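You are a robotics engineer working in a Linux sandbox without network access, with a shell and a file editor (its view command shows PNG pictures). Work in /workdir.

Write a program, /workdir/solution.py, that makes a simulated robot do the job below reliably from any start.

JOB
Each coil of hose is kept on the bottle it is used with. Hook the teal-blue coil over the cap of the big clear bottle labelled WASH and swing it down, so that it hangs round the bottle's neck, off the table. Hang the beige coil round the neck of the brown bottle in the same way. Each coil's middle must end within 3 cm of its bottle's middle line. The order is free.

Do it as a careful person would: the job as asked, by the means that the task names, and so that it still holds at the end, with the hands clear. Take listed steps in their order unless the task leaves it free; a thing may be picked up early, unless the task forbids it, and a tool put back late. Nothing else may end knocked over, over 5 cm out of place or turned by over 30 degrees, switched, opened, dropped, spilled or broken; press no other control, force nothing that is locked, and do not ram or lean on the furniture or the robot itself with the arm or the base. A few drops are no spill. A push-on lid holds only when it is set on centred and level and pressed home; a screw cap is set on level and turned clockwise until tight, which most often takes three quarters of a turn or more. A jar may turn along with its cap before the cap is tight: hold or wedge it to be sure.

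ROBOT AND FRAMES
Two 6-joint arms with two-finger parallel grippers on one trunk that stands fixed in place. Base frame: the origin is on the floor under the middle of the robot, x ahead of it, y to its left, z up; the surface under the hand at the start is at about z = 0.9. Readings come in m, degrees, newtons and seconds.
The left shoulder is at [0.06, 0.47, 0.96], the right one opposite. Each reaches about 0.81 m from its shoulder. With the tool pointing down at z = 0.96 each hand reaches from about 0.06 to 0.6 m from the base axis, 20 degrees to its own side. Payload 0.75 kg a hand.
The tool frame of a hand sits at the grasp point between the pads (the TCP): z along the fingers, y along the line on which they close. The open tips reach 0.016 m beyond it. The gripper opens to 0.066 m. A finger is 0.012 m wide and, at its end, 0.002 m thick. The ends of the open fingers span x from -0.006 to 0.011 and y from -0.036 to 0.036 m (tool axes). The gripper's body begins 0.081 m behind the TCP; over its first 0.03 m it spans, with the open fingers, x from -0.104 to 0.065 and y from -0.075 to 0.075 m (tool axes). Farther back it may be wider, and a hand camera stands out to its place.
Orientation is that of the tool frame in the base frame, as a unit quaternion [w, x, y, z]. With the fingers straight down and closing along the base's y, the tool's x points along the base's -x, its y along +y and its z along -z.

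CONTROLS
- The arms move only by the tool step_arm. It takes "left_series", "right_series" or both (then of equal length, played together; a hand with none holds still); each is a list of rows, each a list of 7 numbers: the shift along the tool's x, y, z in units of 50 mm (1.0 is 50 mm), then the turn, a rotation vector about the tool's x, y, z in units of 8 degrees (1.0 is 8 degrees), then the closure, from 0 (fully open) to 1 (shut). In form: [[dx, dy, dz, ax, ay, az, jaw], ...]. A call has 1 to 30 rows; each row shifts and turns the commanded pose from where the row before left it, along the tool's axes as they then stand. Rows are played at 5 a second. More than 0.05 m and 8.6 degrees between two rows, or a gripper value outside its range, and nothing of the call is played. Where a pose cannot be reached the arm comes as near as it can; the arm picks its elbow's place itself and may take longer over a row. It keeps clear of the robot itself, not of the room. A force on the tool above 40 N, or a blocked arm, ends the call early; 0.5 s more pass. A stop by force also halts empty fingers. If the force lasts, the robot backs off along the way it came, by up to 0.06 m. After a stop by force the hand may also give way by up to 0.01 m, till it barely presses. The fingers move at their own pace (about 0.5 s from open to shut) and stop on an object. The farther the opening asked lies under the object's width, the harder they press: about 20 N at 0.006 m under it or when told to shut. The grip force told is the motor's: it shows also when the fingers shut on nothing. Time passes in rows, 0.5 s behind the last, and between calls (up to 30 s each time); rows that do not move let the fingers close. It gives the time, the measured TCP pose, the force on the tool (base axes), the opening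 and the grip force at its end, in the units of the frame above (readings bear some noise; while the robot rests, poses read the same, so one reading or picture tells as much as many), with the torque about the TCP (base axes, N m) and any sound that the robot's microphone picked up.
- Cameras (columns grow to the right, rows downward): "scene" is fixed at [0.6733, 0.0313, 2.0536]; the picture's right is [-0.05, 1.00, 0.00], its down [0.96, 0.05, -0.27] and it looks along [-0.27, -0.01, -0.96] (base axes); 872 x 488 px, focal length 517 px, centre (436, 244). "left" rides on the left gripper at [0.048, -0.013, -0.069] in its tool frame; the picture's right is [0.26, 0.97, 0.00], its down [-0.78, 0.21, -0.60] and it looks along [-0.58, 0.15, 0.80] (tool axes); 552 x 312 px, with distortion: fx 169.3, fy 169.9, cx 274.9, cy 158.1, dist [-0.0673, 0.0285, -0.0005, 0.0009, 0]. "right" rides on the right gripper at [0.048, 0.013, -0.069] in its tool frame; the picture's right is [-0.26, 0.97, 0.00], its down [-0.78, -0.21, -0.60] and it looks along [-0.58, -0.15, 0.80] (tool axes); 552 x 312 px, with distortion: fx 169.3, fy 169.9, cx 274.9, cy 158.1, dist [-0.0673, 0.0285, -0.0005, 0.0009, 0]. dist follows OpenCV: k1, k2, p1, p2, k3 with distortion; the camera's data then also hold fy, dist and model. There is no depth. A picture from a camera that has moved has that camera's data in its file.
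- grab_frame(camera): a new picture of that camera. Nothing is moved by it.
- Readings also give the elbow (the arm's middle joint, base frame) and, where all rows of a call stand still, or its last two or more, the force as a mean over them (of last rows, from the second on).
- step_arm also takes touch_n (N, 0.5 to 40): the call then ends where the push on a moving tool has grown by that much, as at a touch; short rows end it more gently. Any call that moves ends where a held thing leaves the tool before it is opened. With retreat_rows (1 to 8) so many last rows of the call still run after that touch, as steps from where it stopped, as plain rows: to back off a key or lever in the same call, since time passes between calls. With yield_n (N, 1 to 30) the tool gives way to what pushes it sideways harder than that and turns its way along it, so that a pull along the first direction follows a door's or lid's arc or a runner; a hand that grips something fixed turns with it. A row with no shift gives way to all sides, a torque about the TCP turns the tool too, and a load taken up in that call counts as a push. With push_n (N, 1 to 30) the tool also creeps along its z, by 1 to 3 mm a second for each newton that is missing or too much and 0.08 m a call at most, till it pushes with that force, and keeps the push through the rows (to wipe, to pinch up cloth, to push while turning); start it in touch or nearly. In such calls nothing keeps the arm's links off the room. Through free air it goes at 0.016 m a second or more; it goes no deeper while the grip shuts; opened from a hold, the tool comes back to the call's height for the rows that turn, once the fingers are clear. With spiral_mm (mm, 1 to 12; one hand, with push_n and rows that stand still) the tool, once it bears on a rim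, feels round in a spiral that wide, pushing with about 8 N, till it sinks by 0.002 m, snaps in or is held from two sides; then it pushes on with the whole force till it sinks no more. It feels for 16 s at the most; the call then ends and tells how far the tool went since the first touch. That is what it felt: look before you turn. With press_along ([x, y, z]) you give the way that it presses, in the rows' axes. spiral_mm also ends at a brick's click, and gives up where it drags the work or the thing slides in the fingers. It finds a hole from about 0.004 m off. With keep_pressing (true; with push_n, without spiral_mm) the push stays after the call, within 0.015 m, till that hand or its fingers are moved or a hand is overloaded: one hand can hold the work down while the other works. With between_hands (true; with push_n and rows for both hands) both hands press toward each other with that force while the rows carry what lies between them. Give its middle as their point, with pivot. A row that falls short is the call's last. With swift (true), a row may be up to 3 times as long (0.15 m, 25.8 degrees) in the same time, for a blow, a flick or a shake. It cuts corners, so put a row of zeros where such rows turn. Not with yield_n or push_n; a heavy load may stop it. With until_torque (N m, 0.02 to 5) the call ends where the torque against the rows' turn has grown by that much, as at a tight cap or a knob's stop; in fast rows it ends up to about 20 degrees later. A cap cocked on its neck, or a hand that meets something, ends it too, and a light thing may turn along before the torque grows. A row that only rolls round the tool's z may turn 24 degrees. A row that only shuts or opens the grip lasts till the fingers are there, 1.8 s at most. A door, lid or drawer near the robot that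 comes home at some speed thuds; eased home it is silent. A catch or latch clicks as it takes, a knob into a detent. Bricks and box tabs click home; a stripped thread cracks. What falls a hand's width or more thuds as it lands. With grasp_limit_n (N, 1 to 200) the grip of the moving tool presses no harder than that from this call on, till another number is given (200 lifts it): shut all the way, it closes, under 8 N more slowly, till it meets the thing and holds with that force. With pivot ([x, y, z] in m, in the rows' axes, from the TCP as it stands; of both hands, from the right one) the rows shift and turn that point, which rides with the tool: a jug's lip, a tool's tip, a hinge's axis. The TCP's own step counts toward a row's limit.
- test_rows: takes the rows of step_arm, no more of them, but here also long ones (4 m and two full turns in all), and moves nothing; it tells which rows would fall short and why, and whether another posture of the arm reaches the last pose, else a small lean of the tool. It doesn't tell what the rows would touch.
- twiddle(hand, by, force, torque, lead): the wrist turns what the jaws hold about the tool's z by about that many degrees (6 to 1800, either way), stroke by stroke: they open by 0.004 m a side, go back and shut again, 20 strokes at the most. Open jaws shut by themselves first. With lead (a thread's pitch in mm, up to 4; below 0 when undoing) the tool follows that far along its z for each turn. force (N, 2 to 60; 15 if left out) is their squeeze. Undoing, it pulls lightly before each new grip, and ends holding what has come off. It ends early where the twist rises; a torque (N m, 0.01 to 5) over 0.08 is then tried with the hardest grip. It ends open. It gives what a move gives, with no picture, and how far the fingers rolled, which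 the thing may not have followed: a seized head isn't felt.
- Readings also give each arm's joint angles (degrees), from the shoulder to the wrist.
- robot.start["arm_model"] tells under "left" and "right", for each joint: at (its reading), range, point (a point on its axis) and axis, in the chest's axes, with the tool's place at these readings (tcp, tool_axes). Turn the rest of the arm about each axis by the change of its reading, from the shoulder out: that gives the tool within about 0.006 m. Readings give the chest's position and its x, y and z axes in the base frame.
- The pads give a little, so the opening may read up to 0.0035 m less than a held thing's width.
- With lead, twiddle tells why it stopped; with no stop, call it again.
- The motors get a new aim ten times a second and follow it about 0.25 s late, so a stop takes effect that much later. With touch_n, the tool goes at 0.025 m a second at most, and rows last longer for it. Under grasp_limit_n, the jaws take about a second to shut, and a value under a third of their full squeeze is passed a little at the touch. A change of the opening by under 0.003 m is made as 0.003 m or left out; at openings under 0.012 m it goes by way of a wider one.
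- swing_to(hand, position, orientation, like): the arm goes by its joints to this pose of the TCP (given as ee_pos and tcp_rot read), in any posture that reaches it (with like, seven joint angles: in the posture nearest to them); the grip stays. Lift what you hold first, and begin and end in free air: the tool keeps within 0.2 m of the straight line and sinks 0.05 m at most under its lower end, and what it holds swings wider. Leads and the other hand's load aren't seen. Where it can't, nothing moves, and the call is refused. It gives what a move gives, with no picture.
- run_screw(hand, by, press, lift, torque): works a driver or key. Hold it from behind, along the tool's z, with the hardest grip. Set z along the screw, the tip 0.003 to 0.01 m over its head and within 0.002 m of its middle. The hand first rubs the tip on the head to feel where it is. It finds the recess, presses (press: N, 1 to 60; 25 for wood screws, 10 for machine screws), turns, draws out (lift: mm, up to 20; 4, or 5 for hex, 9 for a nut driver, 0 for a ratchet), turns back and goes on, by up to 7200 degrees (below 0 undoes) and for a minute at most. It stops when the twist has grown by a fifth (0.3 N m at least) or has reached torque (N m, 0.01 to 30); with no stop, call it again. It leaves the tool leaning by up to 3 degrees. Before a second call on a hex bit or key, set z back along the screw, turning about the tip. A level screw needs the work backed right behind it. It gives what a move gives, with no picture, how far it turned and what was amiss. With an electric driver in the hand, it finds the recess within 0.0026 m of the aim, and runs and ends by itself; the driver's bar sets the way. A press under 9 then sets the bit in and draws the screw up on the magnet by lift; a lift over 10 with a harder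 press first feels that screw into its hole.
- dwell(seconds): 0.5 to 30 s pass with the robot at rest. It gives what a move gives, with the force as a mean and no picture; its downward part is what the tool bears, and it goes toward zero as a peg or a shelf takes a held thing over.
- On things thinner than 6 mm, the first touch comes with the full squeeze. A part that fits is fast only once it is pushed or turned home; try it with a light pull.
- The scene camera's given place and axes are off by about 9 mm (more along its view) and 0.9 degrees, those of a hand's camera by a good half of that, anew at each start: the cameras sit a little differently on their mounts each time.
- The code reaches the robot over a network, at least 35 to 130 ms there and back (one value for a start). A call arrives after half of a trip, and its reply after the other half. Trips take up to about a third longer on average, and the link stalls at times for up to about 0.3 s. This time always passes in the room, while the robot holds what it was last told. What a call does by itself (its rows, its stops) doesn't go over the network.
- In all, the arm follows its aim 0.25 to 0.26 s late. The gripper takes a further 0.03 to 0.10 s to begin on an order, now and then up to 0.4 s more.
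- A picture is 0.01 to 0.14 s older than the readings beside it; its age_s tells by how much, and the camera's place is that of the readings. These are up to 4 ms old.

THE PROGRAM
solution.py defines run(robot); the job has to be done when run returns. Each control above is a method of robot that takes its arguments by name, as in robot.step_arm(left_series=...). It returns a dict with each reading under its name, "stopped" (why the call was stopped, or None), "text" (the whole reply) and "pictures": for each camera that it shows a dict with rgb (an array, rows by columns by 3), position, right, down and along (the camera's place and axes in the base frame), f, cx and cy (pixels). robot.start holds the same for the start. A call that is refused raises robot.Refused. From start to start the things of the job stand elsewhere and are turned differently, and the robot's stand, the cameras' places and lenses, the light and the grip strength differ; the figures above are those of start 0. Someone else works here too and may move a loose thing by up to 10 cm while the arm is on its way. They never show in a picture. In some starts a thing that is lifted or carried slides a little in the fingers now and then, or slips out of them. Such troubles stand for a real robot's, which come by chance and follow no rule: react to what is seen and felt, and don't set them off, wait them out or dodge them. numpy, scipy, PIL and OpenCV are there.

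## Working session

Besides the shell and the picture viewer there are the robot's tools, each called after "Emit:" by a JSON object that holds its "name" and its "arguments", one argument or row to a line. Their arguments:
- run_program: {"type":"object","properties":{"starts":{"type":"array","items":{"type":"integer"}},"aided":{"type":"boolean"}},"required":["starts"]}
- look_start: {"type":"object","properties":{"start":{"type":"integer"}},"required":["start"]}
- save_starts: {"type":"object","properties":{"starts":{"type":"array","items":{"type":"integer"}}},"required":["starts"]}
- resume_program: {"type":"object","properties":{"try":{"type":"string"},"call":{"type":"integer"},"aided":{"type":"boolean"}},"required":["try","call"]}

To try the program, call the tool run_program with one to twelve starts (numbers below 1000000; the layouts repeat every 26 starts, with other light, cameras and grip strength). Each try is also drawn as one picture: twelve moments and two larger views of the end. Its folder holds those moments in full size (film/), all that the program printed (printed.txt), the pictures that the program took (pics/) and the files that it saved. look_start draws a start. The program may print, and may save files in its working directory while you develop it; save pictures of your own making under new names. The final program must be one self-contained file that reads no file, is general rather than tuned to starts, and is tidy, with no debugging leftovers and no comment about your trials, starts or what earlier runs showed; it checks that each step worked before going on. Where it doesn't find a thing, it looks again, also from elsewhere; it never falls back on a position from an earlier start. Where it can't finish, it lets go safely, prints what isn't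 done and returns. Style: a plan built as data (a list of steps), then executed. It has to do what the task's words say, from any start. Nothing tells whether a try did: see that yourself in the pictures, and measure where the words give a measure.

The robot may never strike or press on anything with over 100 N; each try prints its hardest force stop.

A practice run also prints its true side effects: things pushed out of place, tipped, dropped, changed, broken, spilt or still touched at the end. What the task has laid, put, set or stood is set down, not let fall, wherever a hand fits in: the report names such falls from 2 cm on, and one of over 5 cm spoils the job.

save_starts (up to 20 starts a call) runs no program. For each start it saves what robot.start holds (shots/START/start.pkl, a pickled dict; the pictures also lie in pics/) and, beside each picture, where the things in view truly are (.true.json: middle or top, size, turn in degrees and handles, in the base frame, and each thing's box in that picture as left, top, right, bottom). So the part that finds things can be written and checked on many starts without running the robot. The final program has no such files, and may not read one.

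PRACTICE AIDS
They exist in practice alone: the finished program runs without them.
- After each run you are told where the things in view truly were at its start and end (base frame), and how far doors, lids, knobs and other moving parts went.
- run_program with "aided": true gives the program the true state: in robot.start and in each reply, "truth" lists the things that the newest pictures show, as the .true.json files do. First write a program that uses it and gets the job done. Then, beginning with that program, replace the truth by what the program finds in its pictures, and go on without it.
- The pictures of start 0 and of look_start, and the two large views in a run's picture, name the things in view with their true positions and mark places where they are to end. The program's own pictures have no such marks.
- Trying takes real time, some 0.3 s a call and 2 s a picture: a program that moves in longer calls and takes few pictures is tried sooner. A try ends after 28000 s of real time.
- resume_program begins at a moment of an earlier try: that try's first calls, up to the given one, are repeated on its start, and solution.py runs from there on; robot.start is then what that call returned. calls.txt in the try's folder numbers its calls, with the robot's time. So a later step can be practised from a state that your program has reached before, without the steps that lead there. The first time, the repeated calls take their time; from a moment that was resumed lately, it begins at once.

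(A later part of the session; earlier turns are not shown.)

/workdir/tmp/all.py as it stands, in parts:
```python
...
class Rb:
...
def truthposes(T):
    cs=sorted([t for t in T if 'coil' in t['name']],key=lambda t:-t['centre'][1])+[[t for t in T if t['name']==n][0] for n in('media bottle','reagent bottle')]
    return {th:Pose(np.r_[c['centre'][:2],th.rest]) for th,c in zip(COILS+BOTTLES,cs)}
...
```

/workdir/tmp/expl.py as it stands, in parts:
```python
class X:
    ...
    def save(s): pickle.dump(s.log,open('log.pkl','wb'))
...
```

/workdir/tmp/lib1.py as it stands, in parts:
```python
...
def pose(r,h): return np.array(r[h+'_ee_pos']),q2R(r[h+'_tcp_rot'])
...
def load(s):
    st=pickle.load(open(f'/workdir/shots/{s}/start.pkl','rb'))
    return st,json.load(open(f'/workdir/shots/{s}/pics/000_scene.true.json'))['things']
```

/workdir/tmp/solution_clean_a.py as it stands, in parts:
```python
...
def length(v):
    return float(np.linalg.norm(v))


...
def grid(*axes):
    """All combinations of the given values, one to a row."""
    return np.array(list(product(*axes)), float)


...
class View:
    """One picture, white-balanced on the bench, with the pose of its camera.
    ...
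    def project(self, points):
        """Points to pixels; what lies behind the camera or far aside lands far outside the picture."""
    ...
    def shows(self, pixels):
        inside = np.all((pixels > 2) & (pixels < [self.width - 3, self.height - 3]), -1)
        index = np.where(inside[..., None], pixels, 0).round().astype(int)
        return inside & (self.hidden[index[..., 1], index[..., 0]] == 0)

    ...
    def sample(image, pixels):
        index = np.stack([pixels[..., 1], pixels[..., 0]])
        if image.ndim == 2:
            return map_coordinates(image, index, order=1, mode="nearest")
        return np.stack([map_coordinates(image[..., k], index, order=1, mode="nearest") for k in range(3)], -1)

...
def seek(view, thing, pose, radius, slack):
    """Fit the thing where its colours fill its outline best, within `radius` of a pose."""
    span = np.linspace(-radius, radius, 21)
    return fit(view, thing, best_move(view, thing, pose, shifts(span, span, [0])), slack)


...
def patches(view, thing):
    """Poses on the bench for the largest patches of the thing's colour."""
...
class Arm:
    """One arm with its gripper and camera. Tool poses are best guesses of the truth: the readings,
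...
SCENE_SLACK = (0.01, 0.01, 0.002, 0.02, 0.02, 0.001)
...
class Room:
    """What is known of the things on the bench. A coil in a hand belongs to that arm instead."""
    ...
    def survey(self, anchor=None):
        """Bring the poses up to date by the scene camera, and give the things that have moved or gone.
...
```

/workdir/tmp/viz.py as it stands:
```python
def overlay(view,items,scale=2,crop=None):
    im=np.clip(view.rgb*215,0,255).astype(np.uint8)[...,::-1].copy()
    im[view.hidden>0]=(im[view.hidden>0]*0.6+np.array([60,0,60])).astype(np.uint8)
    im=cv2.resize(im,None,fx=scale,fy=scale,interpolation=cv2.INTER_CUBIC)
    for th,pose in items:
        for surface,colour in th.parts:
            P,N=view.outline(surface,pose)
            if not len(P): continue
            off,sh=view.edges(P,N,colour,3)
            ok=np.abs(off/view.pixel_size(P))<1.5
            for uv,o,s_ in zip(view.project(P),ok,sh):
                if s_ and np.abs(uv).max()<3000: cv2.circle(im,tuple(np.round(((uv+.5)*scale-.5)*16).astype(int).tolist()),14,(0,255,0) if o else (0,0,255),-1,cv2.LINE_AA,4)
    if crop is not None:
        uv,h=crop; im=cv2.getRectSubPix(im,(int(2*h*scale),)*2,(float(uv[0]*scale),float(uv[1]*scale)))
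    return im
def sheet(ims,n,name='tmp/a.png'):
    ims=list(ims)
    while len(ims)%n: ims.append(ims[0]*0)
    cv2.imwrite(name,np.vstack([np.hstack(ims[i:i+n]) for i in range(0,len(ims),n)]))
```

View /workdir/runs/021_start1029/film.png

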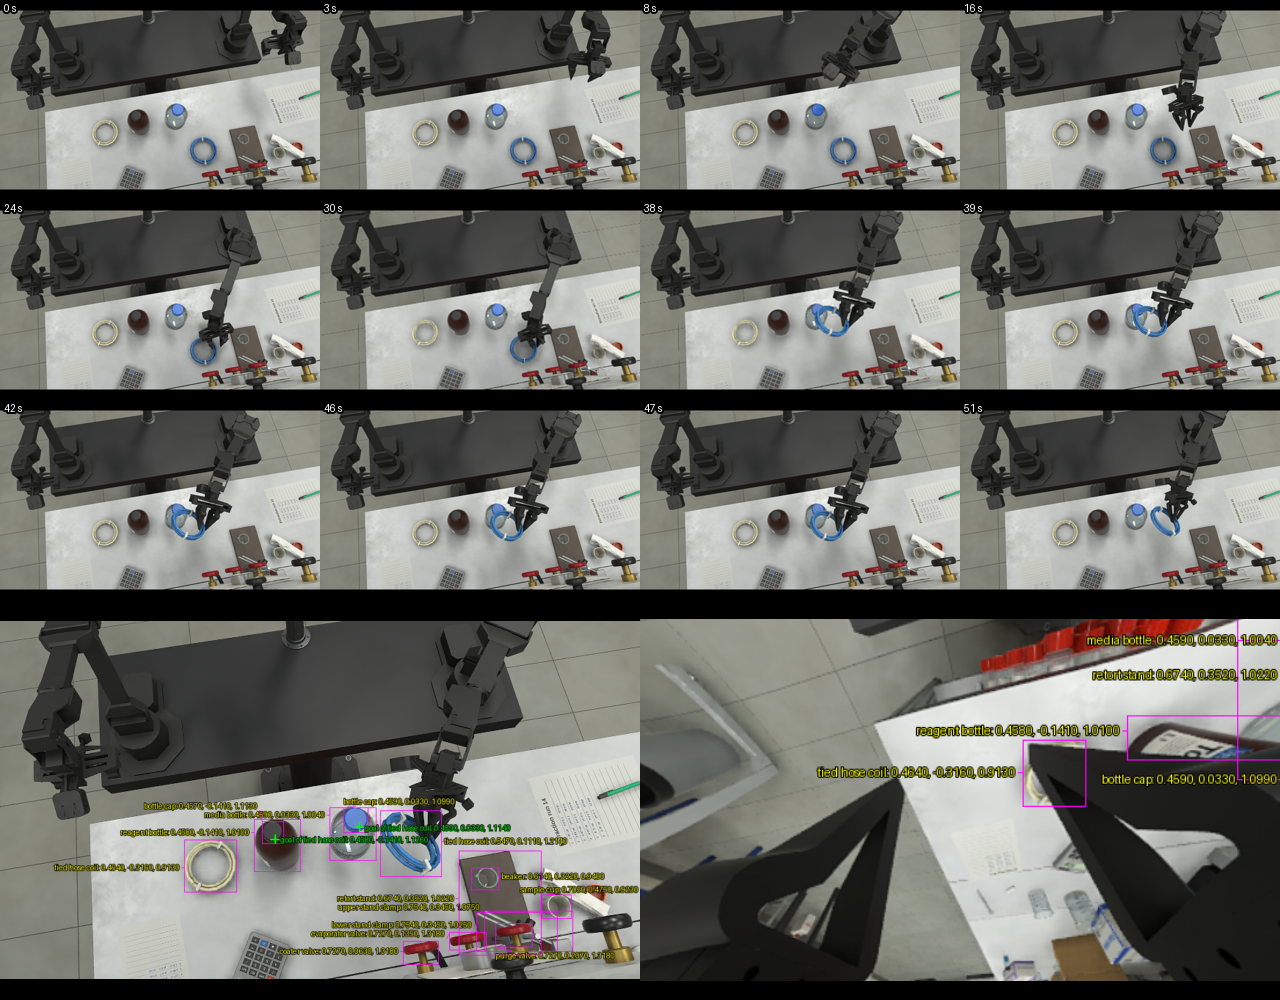

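```bash
cd /workdir; ls runs/021_start1029 runs/021_start1029/pics | tr '\n' ' '; cut -c1-110 runs/021_start1029/calls.txt | head -50; cat tmp/all.py
```

```text
runs/021_start1029: calls.txt film film.png pics printed.txt solution.py  runs/021_start1029/pics: 000_left.json 000_left.png 000_right.json 000_right.png 000_scene.json 000_scene.png 001_scene.json 001_scene.png 003_left.json 003_left.png 004_scene.json 004_scene.png 007_left.json 007_left.png 008_scene.json 008_scene.png 012_scene.json 012_scene.png 014_left.json 014_left.png 015_scene.json 015_scene.png 018_left.json 018_left.png 019_scene.json 019_scene.png 026_left.json 026_left.png 027_scene.json 027_scene.png 032_left.json 032_left.png 033_scene.json 033_scene.png 034_scene.json 034_scene.png 036_left.json 036_left.png 037_scene.json 037_scene.png 038_scene.json 038_scene.png 041_left.json 041_left.png 042_scene.json 042_scene.png 043_scene.json 043_scene.png 045_left.json 045_left.png 046_scene.json 046_scene.png 1 0.3 s grab_frame
2 3.0 s step_arm
3 3.1 s grab_frame
4 3.3 s grab_frame
5 6.5 s step_arm
6 7.6 s step_arm
7 7.7 s grab_frame
8 7.9 s grab_frame
9 10.0 s step_arm
10 15.8 s step_arm
11 16.0 s grab_frame
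12 19.7 s step_arm
13 19.8 s grab_frame
14 20.0 s grab_frame
15 22.3 s step_arm
16 23.8 s step_arm
17 23.9 s grab_frame
18 24.1 s grab_frame
19 25.9 s step_arm
20 27.2 s step_arm
21 28.6 s step_arm
22 30.5 s step_arm
23 31.7 s step_arm
24 31.8 s grab_frame
25 32.1 s grab_frame
26 36.6 s step_arm
27 37.7 s step_arm
28 38.7 s step_arm
29 38.9 s grab_frame
30 39.1 s grab_frame
31 39.8 s grab_frame
32 41.9 s step_arm
33 42.0 s grab_frame
34 42.3 s grab_frame
35 43.0 s grab_frame
36 45.0 s step_arm
37 46.1 s step_arm
38 46.2 s grab_frame
39 46.5 s grab_frame
40 47.2 s grab_frame
41 50.3 s step_arm
42 50.5 s grab_frame
43 50.7 s grab_frame
exec(open('tmp/lib1.py').read()); exec(''.join(open(f'src/{n}.py').read() for n in('p1_geometry','p2_vision','p3_arm','p4_room','p5_plan'))); exec(open('tmp/viz.py').read())
import time
np.set_printoptions(suppress=True,linewidth=200)
class Rb:
    def __init__(s,k): s.start,s.T=load(k)
    def grab_frame(s,camera): return s.start
def truthposes(T):
    cs=sorted([t for t in T if 'coil' in t['name']],key=lambda t:-t['centre'][1])+[[t for t in T if t['name']==n][0] for n in('media bottle','reagent bottle')]
    return {th:Pose(np.r_[c['centre'][:2],th.rest]) for th,c in zip(COILS+BOTTLES,cs)}
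def descr(g):
    t=g.tool; a=np.arctan2(t.p[1],t.p[0]); R=about(2,-a)@t.R
    return f"{g.arm.side} side{np.sign(R[0,1]):+.0f} pitch{np.degrees(np.arctan2(t.R[2,0],-t.R[2,2])):+.0f} splay{np.degrees(np.arcsin(abs(t.R[2,1]))):.0f} a{a/DEG:+.0f} cost{g.cost:.1f}"
```

Emit:
{"name": "save_starts", "arguments": {
  "starts": [1029]
}}

```text
shots/1029: start.pkl, pics/000_scene.true.json, pics/000_right.true.json, pics/000_left.true.json
```

```bash
cd /workdir && cat > tmp/d1029.py <<'E'
exec(open('tmp/all.py').read())
import json
from PIL import Image
r=Rb(1029); print({t.name:p.p.round(3) for t,p in truthposes(r.T).items()})
def pic(n):
    j=json.load(open(f'runs/021_start1029/pics/{n}.json')); j['rgb']=np.array(Image.open(f'runs/021_start1029/pics/{n}.png').convert('RGB')); return j
arms=[Arm(r,s) for s in('left','right')]
for n in ('000_scene','001_scene'):
    P=pic(n); room=Room(r,arms); r.grab_frame=lambda camera:{'pictures':{'scene':P}}
    room.survey(); print(n,{t.name:p.p.round(3) for t,p in room.poses.items()},room.depths)
    v=View(P); print(v.pose.p,v.tint)
    for th,p in truthposes(r.T).items():
        s=seek(v,th,p,.04,SCENE_SLACK); print('  ',th.name,s.pose.p.round(3),round(s.score,2),round(s.support,2),s.count,[q.p.round(2).tolist() for q in patches(v,th)])
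E
python tmp/d1029.py
```

```text
{'teal-blue coil': array([0.63 , 0.138, 0.913]), 'beige coil': array([ 0.464, -0.316,  0.913]), 'WASH bottle': array([0.459, 0.033, 0.9  ]), 'brown bottle': array([ 0.458, -0.141,  0.9  ])}
000_scene {'teal-blue coil': array([0.606, 0.136, 0.913])} [0.60622265 0.60622265]
[ 0.6905 -0.088   2.0459] [1.0075122  1.004211   0.98724675]
   teal-blue coil [0.606 0.136 0.913] 0.76 0.76 119 [[0.62, 0.09, 0.91], [0.6, 0.17, 0.91], [0.42, 0.75, 0.91], [0.41, 0.05, 0.91]]
   beige coil [ 0.43  -0.309  0.913] 0.0 0.03 1 [[0.61, 0.36, 0.91], [0.8, 0.59, 0.91], [0.75, 0.37, 0.91], [0.76, 0.14, 0.91], [0.7, 0.3, 0.91], [0.66, 0.59, 0.91], [0.68, 0.49, 0.91], [0.25, -0.18, 0.91]]
   WASH bottle [ 0.419 -0.007  0.9  ] 0.0 0.0 0 []
   brown bottle [ 0.438 -0.143  0.9  ] 0.39 0.39 35 [[0.26, -0.04, 0.9]]
001_scene {'teal-blue coil': array([0.606, 0.136, 0.913])} [0.60620886 0.60620886]
[ 0.6905 -0.088   2.0459] [1.0084659  1.0044445  0.98590505]
   teal-blue coil [0.606 0.136 0.913] 0.74 0.74 114 [[0.62, 0.09, 0.91], [0.6, 0.17, 0.91], [0.42, 0.75, 0.91], [0.41, 0.05, 0.91]]
   beige coil [ 0.444 -0.316  0.913] 0.0 0.0 0 [[0.61, 0.36, 0.91], [0.8, 0.59, 0.91], [0.75, 0.37, 0.91], [0.76, 0.14, 0.91], [0.7, 0.3, 0.91], [0.66, 0.59, 0.91], [0.68, 0.49, 0.91], [0.25, -0.18, 0.91]]
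   WASH bottle [ 0.419 -0.007  0.9  ] 0.0 0.0 0 []
   brown bottle [ 0.438 -0.143  0.9  ] 0.39 0.39 35 [[0.26, -0.02, 0.9]]
```

View /workdir/runs/021_start1029/pics/001_scene.png

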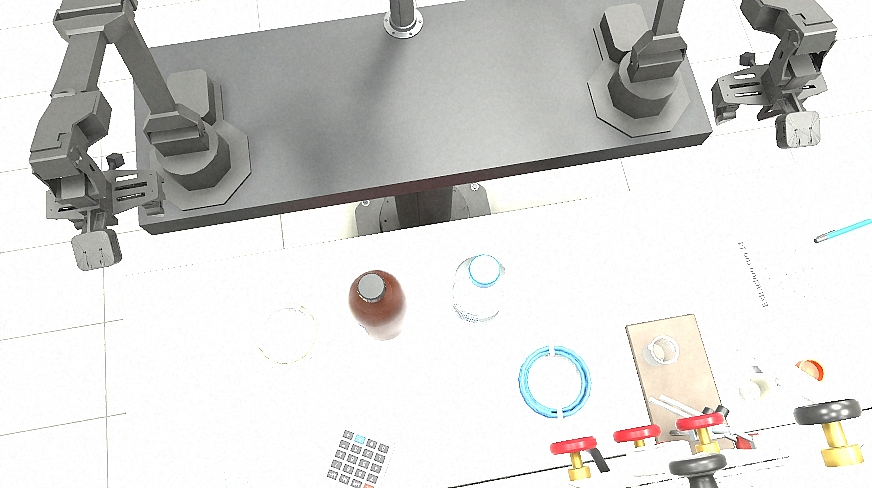

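Emit:
{"name": "save_starts", "arguments": {
  "starts": [2000,2001,2002,2003,2004,2005,2006,2007,2008,2009,2010,2011,2012,2013,2014,2015,2016,2017,2018,2019]
}}

```text
shots/2000: start.pkl, pics/000_scene.true.json, pics/000_right.true.json, pics/000_left.true.json
shots/2001: start.pkl, pics/000_scene.true.json, pics/000_right.true.json, pics/000_left.true.json
shots/2002: start.pkl, pics/000_scene.true.json, pics/000_right.true.json, pics/000_left.true.json
shots/2003: start.pkl, pics/000_scene.true.json, pics/000_right.true.json, pics/000_left.true.json
shots/2004: start.pkl, pics/000_scene.true.json, pics/000_right.true.json, pics/000_left.true.json
shots/2005: start.pkl, pics/000_scene.true.json, pics/000_right.true.json, pics/000_left.true.json
shots/2006: start.pkl, pics/000_scene.true.json, pics/000_right.true.json, pics/000_left.true.json
shots/2007: start.pkl, pics/000_scene.true.json, pics/000_right.true.json, pics/000_left.true.json
shots/2008: start.pkl, pics/000_scene.true.json, pics/000_right.true.json, pics/000_left.true.json
shots/2009: start.pkl, pics/000_scene.true.json, pics/000_right.true.json, pics/000_left.true.json
shots/2010: start.pkl, pics/000_scene.true.json, pics/000_right.true.json, pics/000_left.true.json
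shots/2011: start.pkl, pics/000_scene.true.json, pics/000_right.true.json, pics/000_left.true.json
shots/2012: start.pkl, pics/000_scene.true.json, pics/000_right.true.json, pics/000_left.true.json
shots/2013: start.pkl, pics/000_scene.true.json, pics/000_right.true.json, pics/000_left.true.json
shots/2014: start.pkl, pics/000_scene.true.json, pics/000_right.true.json, pics/000_left.true.json
shots/2015: start.pkl, pics/000_scene.true.json, pics/000_right.true.json, pics/000_left.true.json
shots/2016: start.pkl, pics/000_scene.true.json, pics/000_right.true.json, pics/000_left.true.json
shots/2017: start.pkl, pics/000_scene.true.json, pics/000_right.true.json, pics/000_left.true.json
shots/2018: start.pkl, pics/000_scene.true.json, pics/000_right.true.json, pics/000_left.true.json
shots/2019: start.pkl, pics/000_scene.true.json, pics/000_right.true.json, pics/000_left.true.json
```

Emit:
{"name": "save_starts", "arguments": {
  "starts": [2020,2021,2022,2023,2024,2025,2026,2027,2028,2029,2030,2031,2032,2033,2034,2035,2036,2037,2038,2039]
}}

```text
shots/2020: start.pkl, pics/000_scene.true.json, pics/000_right.true.json, pics/000_left.true.json
shots/2021: start.pkl, pics/000_scene.true.json, pics/000_right.true.json, pics/000_left.true.json
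shots/2022: start.pkl, pics/000_scene.true.json, pics/000_right.true.json, pics/000_left.true.json
shots/2023: start.pkl, pics/000_scene.true.json, pics/000_right.true.json, pics/000_left.true.json
shots/2024: start.pkl, pics/000_scene.true.json, pics/000_right.true.json, pics/000_left.true.json
shots/2025: start.pkl, pics/000_scene.true.json, pics/000_right.true.json, pics/000_left.true.json
shots/2026: start.pkl, pics/000_scene.true.json, pics/000_right.true.json, pics/000_left.true.json
shots/2027: start.pkl, pics/000_scene.true.json, pics/000_right.true.json, pics/000_left.true.json
shots/2028: start.pkl, pics/000_scene.true.json, pics/000_right.true.json, pics/000_left.true.json
shots/2029: start.pkl, pics/000_scene.true.json, pics/000_right.true.json, pics/000_left.true.json
shots/2030: start.pkl, pics/000_scene.true.json, pics/000_right.true.json, pics/000_left.true.json
shots/2031: start.pkl, pics/000_scene.true.json, pics/000_right.true.json, pics/000_left.true.json
shots/2032: start.pkl, pics/000_scene.true.json, pics/000_right.true.json, pics/000_left.true.json
shots/2033: start.pkl, pics/000_scene.true.json, pics/000_right.true.json, pics/000_left.true.json
shots/2034: start.pkl, pics/000_scene.true.json, pics/000_right.true.json, pics/000_left.true.json
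shots/2035: start.pkl, pics/000_scene.true.json, pics/000_right.true.json, pics/000_left.true.json
shots/2036: start.pkl, pics/000_scene.true.json, pics/000_right.true.json, pics/000_left.true.json
shots/2037: start.pkl, pics/000_scene.true.json, pics/000_right.true.json, pics/000_left.true.json
shots/2038: start.pkl, pics/000_scene.true.json, pics/000_right.true.json, pics/000_left.true.json
shots/2039: start.pkl, pics/000_scene.true.json, pics/000_right.true.json, pics/000_left.true.json
```

Emit:
{"name": "save_starts", "arguments": {
  "starts": [2040,2041,2042,2043,2044,2045,2046,2047,2048,2049,2050,2051,2052,2053,2054,2055,2056,2057,2058,2059]
}}

```text
shots/2040: start.pkl, pics/000_scene.true.json, pics/000_right.true.json, pics/000_left.true.json
shots/2041: start.pkl, pics/000_scene.true.json, pics/000_right.true.json, pics/000_left.true.json
shots/2042: start.pkl, pics/000_scene.true.json, pics/000_right.true.json, pics/000_left.true.json
shots/2043: start.pkl, pics/000_scene.true.json, pics/000_right.true.json, pics/000_left.true.json
shots/2044: start.pkl, pics/000_scene.true.json, pics/000_right.true.json, pics/000_left.true.json
shots/2045: start.pkl, pics/000_scene.true.json, pics/000_right.true.json, pics/000_left.true.json
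shots/2046: start.pkl, pics/000_scene.true.json, pics/000_right.true.json, pics/000_left.true.json
shots/2047: start.pkl, pics/000_scene.true.json, pics/000_right.true.json, pics/000_left.true.json
shots/2048: start.pkl, pics/000_scene.true.json, pics/000_right.true.json, pics/000_left.true.json
shots/2049: start.pkl, pics/000_scene.true.json, pics/000_right.true.json, pics/000_left.true.json
shots/2050: start.pkl, pics/000_scene.true.json, pics/000_right.true.json, pics/000_left.true.json
shots/2051: start.pkl, pics/000_scene.true.json, pics/000_right.true.json, pics/000_left.true.json
shots/2052: start.pkl, pics/000_scene.true.json, pics/000_right.true.json, pics/000_left.true.json
shots/2053: start.pkl, pics/000_scene.true.json, pics/000_right.true.json, pics/000_left.true.json
shots/2054: start.pkl, pics/000_scene.true.json, pics/000_right.true.json, pics/000_left.true.json
shots/2055: start.pkl, pics/000_scene.true.json, pics/000_right.true.json, pics/000_left.true.json
shots/2056: start.pkl, pics/000_scene.true.json, pics/000_right.true.json, pics/000_left.true.json
shots/2057: start.pkl, pics/000_scene.true.json, pics/000_right.true.json, pics/000_left.true.json
shots/2058: start.pkl, pics/000_scene.true.json, pics/000_right.true.json, pics/000_left.true.json
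shots/2059: start.pkl, pics/000_scene.true.json, pics/000_right.true.json, pics/000_left.true.json
```

Emit:
{"name": "save_starts", "arguments": {
  "starts": [2060,2061,2062,2063,2064,2065,2066,2067,2068,2069,2070,2071,2072,2073,2074,2075,2076,2077,2078,2079]
}}

```text
shots/2060: start.pkl, pics/000_scene.true.json, pics/000_right.true.json, pics/000_left.true.json
shots/2061: start.pkl, pics/000_scene.true.json, pics/000_right.true.json, pics/000_left.true.json
shots/2062: start.pkl, pics/000_scene.true.json, pics/000_right.true.json, pics/000_left.true.json
shots/2063: start.pkl, pics/000_scene.true.json, pics/000_right.true.json, pics/000_left.true.json
shots/2064: start.pkl, pics/000_scene.true.json, pics/000_right.true.json, pics/000_left.true.json
shots/2065: start.pkl, pics/000_scene.true.json, pics/000_right.true.json, pics/000_left.true.json
shots/2066: start.pkl, pics/000_scene.true.json, pics/000_right.true.json, pics/000_left.true.json
shots/2067: start.pkl, pics/000_scene.true.json, pics/000_right.true.json, pics/000_left.true.json
shots/2068: start.pkl, pics/000_scene.true.json, pics/000_right.true.json, pics/000_left.true.json
shots/2069: start.pkl, pics/000_scene.true.json, pics/000_right.true.json, pics/000_left.true.json
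shots/2070: start.pkl, pics/000_scene.true.json, pics/000_right.true.json, pics/000_left.true.json
shots/2071: start.pkl, pics/000_scene.true.json, pics/000_right.true.json, pics/000_left.true.json
shots/2072: start.pkl, pics/000_scene.true.json, pics/000_right.true.json, pics/000_left.true.json
shots/2073: start.pkl, pics/000_scene.true.json, pics/000_right.true.json, pics/000_left.true.json
shots/2074: start.pkl, pics/000_scene.true.json, pics/000_right.true.json, pics/000_left.true.json
shots/2075: start.pkl, pics/000_scene.true.json, pics/000_right.true.json, pics/000_left.true.json
shots/2076: start.pkl, pics/000_scene.true.json, pics/000_right.true.json, pics/000_left.true.json
shots/2077: start.pkl, pics/000_scene.true.json, pics/000_right.true.json, pics/000_left.true.json
shots/2078: start.pkl, pics/000_scene.true.json, pics/000_right.true.json, pics/000_left.true.json
shots/2079: start.pkl, pics/000_scene.true.json, pics/000_right.true.json, pics/000_left.true.json
```

Emit:
{"name": "save_starts", "arguments": {
  "starts": [2080,2081,2082,2083,2084,2085,2086,2087,2088,2089,2090,2091,2092,2093,2094,2095,2096,2097,2098,2099]
}}

```text
shots/2080: start.pkl, pics/000_scene.true.json, pics/000_right.true.json, pics/000_left.true.json
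shots/2081: start.pkl, pics/000_scene.true.json, pics/000_right.true.json, pics/000_left.true.json
shots/2082: start.pkl, pics/000_scene.true.json, pics/000_right.true.json, pics/000_left.true.json
shots/2083: start.pkl, pics/000_scene.true.json, pics/000_right.true.json, pics/000_left.true.json
shots/2084: start.pkl, pics/000_scene.true.json, pics/000_right.true.json, pics/000_left.true.json
shots/2085: start.pkl, pics/000_scene.true.json, pics/000_right.true.json, pics/000_left.true.json
shots/2086: start.pkl, pics/000_scene.true.json, pics/000_right.true.json, pics/000_left.true.json
shots/2087: start.pkl, pics/000_scene.true.json, pics/000_right.true.json, pics/000_left.true.json
shots/2088: start.pkl, pics/000_scene.true.json, pics/000_right.true.json, pics/000_left.true.json
shots/2089: start.pkl, pics/000_scene.true.json, pics/000_right.true.json, pics/000_left.true.json
shots/2090: start.pkl, pics/000_scene.true.json, pics/000_right.true.json, pics/000_left.true.json
shots/2091: start.pkl, pics/000_scene.true.json, pics/000_right.true.json, pics/000_left.true.json
shots/2092: start.pkl, pics/000_scene.true.json, pics/000_right.true.json, pics/000_left.true.json
shots/2093: start.pkl, pics/000_scene.true.json, pics/000_right.true.json, pics/000_left.true.json
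shots/2094: start.pkl, pics/000_scene.true.json, pics/000_right.true.json, pics/000_left.true.json
shots/2095: start.pkl, pics/000_scene.true.json, pics/000_right.true.json, pics/000_left.true.json
shots/2096: start.pkl, pics/000_scene.true.json, pics/000_right.true.json, pics/000_left.true.json
shots/2097: start.pkl, pics/000_scene.true.json, pics/000_right.true.json, pics/000_left.true.json
shots/2098: start.pkl, pics/000_scene.true.json, pics/000_right.true.json, pics/000_left.true.json
shots/2099: start.pkl, pics/000_scene.true.json, pics/000_right.true.json, pics/000_left.true.json
```

```bash
cd /workdir && cat tmp/lib1.py; nproc; python - <<'E'
from PIL import Image
ns=['003_left','007_left','018_left','032_left']
M=Image.new('RGB',(552*2,312*2))
for i,n in enumerate(ns): M.paste(Image.open(f'runs/021_start1029/pics/{n}.png').convert('RGB'),((i%2)*552,(i//2)*312))
M.save('tmp/m.png')
E
```

```text
import numpy as np, pickle, cv2, json
from scipy.spatial.transform import Rotation as Rot
def q2R(q): return Rot.from_quat([q[1],q[2],q[3],q[0]]).as_matrix()
def R2q(R):
    x,y,z,w=Rot.from_matrix(R).as_quat(); return [float(w),float(x),float(y),float(z)]
def pose(r,h): return np.array(r[h+'_ee_pos']),q2R(r[h+'_tcp_rot'])
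def tool(az,tilt,roll):
    R0=np.diag([-1.,1,-1])
    return Rot.from_euler('z',az,degrees=True).as_matrix()@Rot.from_euler('y',-tilt,degrees=True).as_matrix()@R0@Rot.from_euler('z',roll,degrees=True).as_matrix()
def rows(p0,R0,p1,R1,jaw,step=0.03,ang=7):
    rv=Rot.from_matrix(R0.T@R1).as_rotvec()
    n=max(1,int(np.ceil(max(np.linalg.norm(p1-p0)/step,np.degrees(np.linalg.norm(rv))/ang))))
    out=[];R=R0
    for i in range(n):
        out.append(list(R.T@(p1-p0)/n/0.05)+list(np.degrees(rv)/n/8)+[jaw])
        R=R@Rot.from_rotvec(rv/n).as_matrix()
    return [[float(x) for x in r] for r in out]
def proj(c,P):
    P=np.asarray(P,float).reshape(-1,3)
    X=(P-np.array(c['position']))@np.array([c['right'],c['down'],c['along']]).T
    x=X[:,0]/X[:,2];y=X[:,1]/X[:,2]
    if 'dist' in c:
        k1,k2,p1,p2,k3=c['dist']; r2=x*x+y*y; g=1+k1*r2+k2*r2**2+k3*r2**3
        x,y=x*g+2*p1*x*y+p2*(r2+2*x*x),y*g+p1*(r2+2*y*y)+2*p2*x*y
    return np.c_[c['cx']+c['f']*x,c['cy']+c.get('fy',c['f'])*y]
def circ(c,r,z,n=72):
    a=np.linspace(0,2*np.pi,n); return np.c_[c[0]+r*np.cos(a),c[1]+r*np.sin(a),np.full(n,z)]
def draw(im,uv,s,col): cv2.polylines(im,[np.round(((uv+.5)*s-.5)*16).astype(np.int32)],False,col,1,cv2.LINE_AA,4)
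def rot(axis,a):
    a=np.asarray(a,float); c,s=np.cos(a),np.sin(a); R=np.zeros(a.shape+(3,3)); i,j=(axis+1)%3,(axis+2)%3
    R[...,axis,axis]=1; R[...,i,i]=c; R[...,j,j]=c; R[...,i,j]=-s; R[...,j,i]=s
    return R
L1,L2,L3=0.3058,0.3,0.1997
FLIP=np.array([[0,0,1.],[0,1,0],[-1,0,0]])
def fk(S,q):
    q=np.asarray(q,float)
    A=rot(2,q[...,0]); B=A@rot(1,q[...,1]-np.pi/2); C=B@rot(1,q[...,2]); D=C@rot(0,q[...,3]); E=D@rot(1,q[...,4]); F=E@rot(0,q[...,5])
    el=S+L1*B[...,0]; w=el+L2*C[...,0]
    return w+L3*F[...,0],F@FLIP,el,w,(A,B,C,D,E,F)
def ik(S,p,R):
    w=p-L3*R[...,2]-S; r=np.hypot(w[...,0],w[...,1]); d=np.hypot(r,w[...,2])
    q0=np.arctan2(w[...,1],w[...,0]); q2=np.arccos(np.clip((d*d-L1*L1-L2*L2)/(2*L1*L2),-1,1))
    q1=np.arctan2(r,w[...,2])-np.arctan2(L2*np.sin(q2),L1+L2*np.cos(q2))
    M=np.swapaxes(rot(2,q0)@rot(1,q1+q2-np.pi/2),-1,-2)@R@FLIP.T
    return np.stack([q0,q1,q2,np.arctan2(M[...,1,0],-M[...,2,0]),np.arccos(np.clip(M[...,0,0],-1,1)),np.arctan2(M[...,0,1],M[...,0,2])],-1)
def jac(S,q):
    p,R,el,w,(A,B,C,D,E,F)=fk(S,q)
    ax=[A[:,2],A[:,1],A[:,1],C[:,0],D[:,1],F[:,0]]; pt=[S,S,el,w,w,w]
    return np.array([np.r_[np.cross(a,p-o),a] for a,o in zip(ax,pt)]).T
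SH={'left':np.array([.06,.47,.96]),'right':np.array([.06,-.47,.96])}
def load(s):
    st=pickle.load(open(f'/workdir/shots/{s}/start.pkl','rb'))
    return st,json.load(open(f'/workdir/shots/{s}/pics/000_scene.true.json'))['things']
2
```

```bash
cd /workdir && cat > tmp/expo.py <<'E'
exec(open('tmp/all.py').read())
import os,sys,pickle
ks=sorted(int(k) for k in os.listdir('shots'))
if len(sys.argv)>1: ks=[int(a) for a in sys.argv[1:]]
out={}
for k in ks:
    r=Rb(k); arms=[Arm(r,s) for s in('left','right')]; room=Room(r,arms); room.survey(); T=truthposes(r.T)
    v=View(r.start['pictures']['scene']); raw=r.start['pictures']['scene']['rgb'].astype(np.float32)
    px=v.project(grid(np.arange(-.08,.14,.01),np.r_[np.arange(-.3,-.1,.01),np.arange(.1,.3,.01)],[.9])); px=px[v.shows(px)]
    base=np.median(v.sample(raw,px).mean(1)) if len(px) else -1
    px=v.project(grid(np.arange(.38,.6,.01),np.arange(-.35,.3,.01),[.9])); b=v.sample(raw,px[v.shows(px)])
    miss=[t.name[:4] for t in T if t not in room.poses]; wrong=[t.name[:4] for t in T if t in room.poses and length(room.poses[t].p-T[t].p)>.055]
    hb=[]
    for a in arms:
        w=View(r.start['pictures'][a.side]); rw=r.start['pictures'][a.side]['rgb'].astype(np.float32); px=w.project(grid(np.arange(.38,.6,.01),np.arange(-.45,.45,.01),[.9])); s=w.sample(rw,px[w.shows(px)])
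        hb.append((round(float(np.mean(s.min(1)>246)),2),int(np.percentile(s.mean(1),75)),int(np.median(rw[250:,150:400].mean(2))),length(a.eye.pose.p-a.given_mount.p)>0))
    out[k]=dict(base=base,burnt=np.mean(b.min(1)>246),level=np.percentile(b.mean(1),75),miss=miss,wrong=wrong,hb=hb)
pickle.dump(out,open('tmp/expo.pkl','wb'))
print(len(out),'starts; base pct',np.percentile([o['base'] for o in out.values()],[0,5,25,50,75,90,95,100]).round())
for k,o in sorted(out.items(),key=lambda e:-e[1]['base']):
    if o['miss'] or o['wrong'] or o['burnt']>.9: print(k,f"base {o['base']:.0f} burnt {o['burnt']:.2f} level {o['level']:.0f}",o['miss'],o['wrong'])
H=[(h,k,i) for k,o in out.items() for i,h in enumerate(o['hb'])]
print('hand fingers pct',np.percentile([h[2] for h,_,_ in H],[0,5,25,50,75,90,95,100]),'burnt',np.percentile([h[0] for h,_,_ in H],[50,75,90,95,100]),'level',np.percentile([h[1] for h,_,_ in H],[0,5,50]))
print('brightest',sorted(H,key=lambda e:-e[0][0]-e[0][2]/200)[:6]); print('darkest',sorted(H,key=lambda e:e[0][1])[:3]); print('no mount',[(k,i) for h,k,i in H if not h[3]])
E
time python tmp/expo.py
```

```text
166 starts; base pct [ 37.  59.  66.  72.  78.  82.  85. 171.]
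1029 base 171 burnt 0.89 level 255 ['beig', 'WASH', 'brow'] []
hand fingers pct [ 92.  120.  135.  147.  161.  172.9 177.  199. ] burnt [0.     0.01   0.15   0.2045 0.41  ] level [ 71. 175. 216.]
brightest [((0.41, 254, 188, True), 106, 1), ((0.41, 253, 180, True), 2025, 1), ((0.34, 253, 179, True), 2057, 1), ((0.33, 253, 179, True), 2001, 1), ((0.32, 253, 177, True), 2017, 0), ((0.26, 251, 186, True), 2078, 1)]
darkest [((0.07, 71, 164, True), 104, 1), ((0.0, 86, 127, True), 2047, 0), ((0.0, 118, 112, True), 35, 0)]
no mount []
real	2m21.763s
user	2m19.774s
sys	0m2.080s
```

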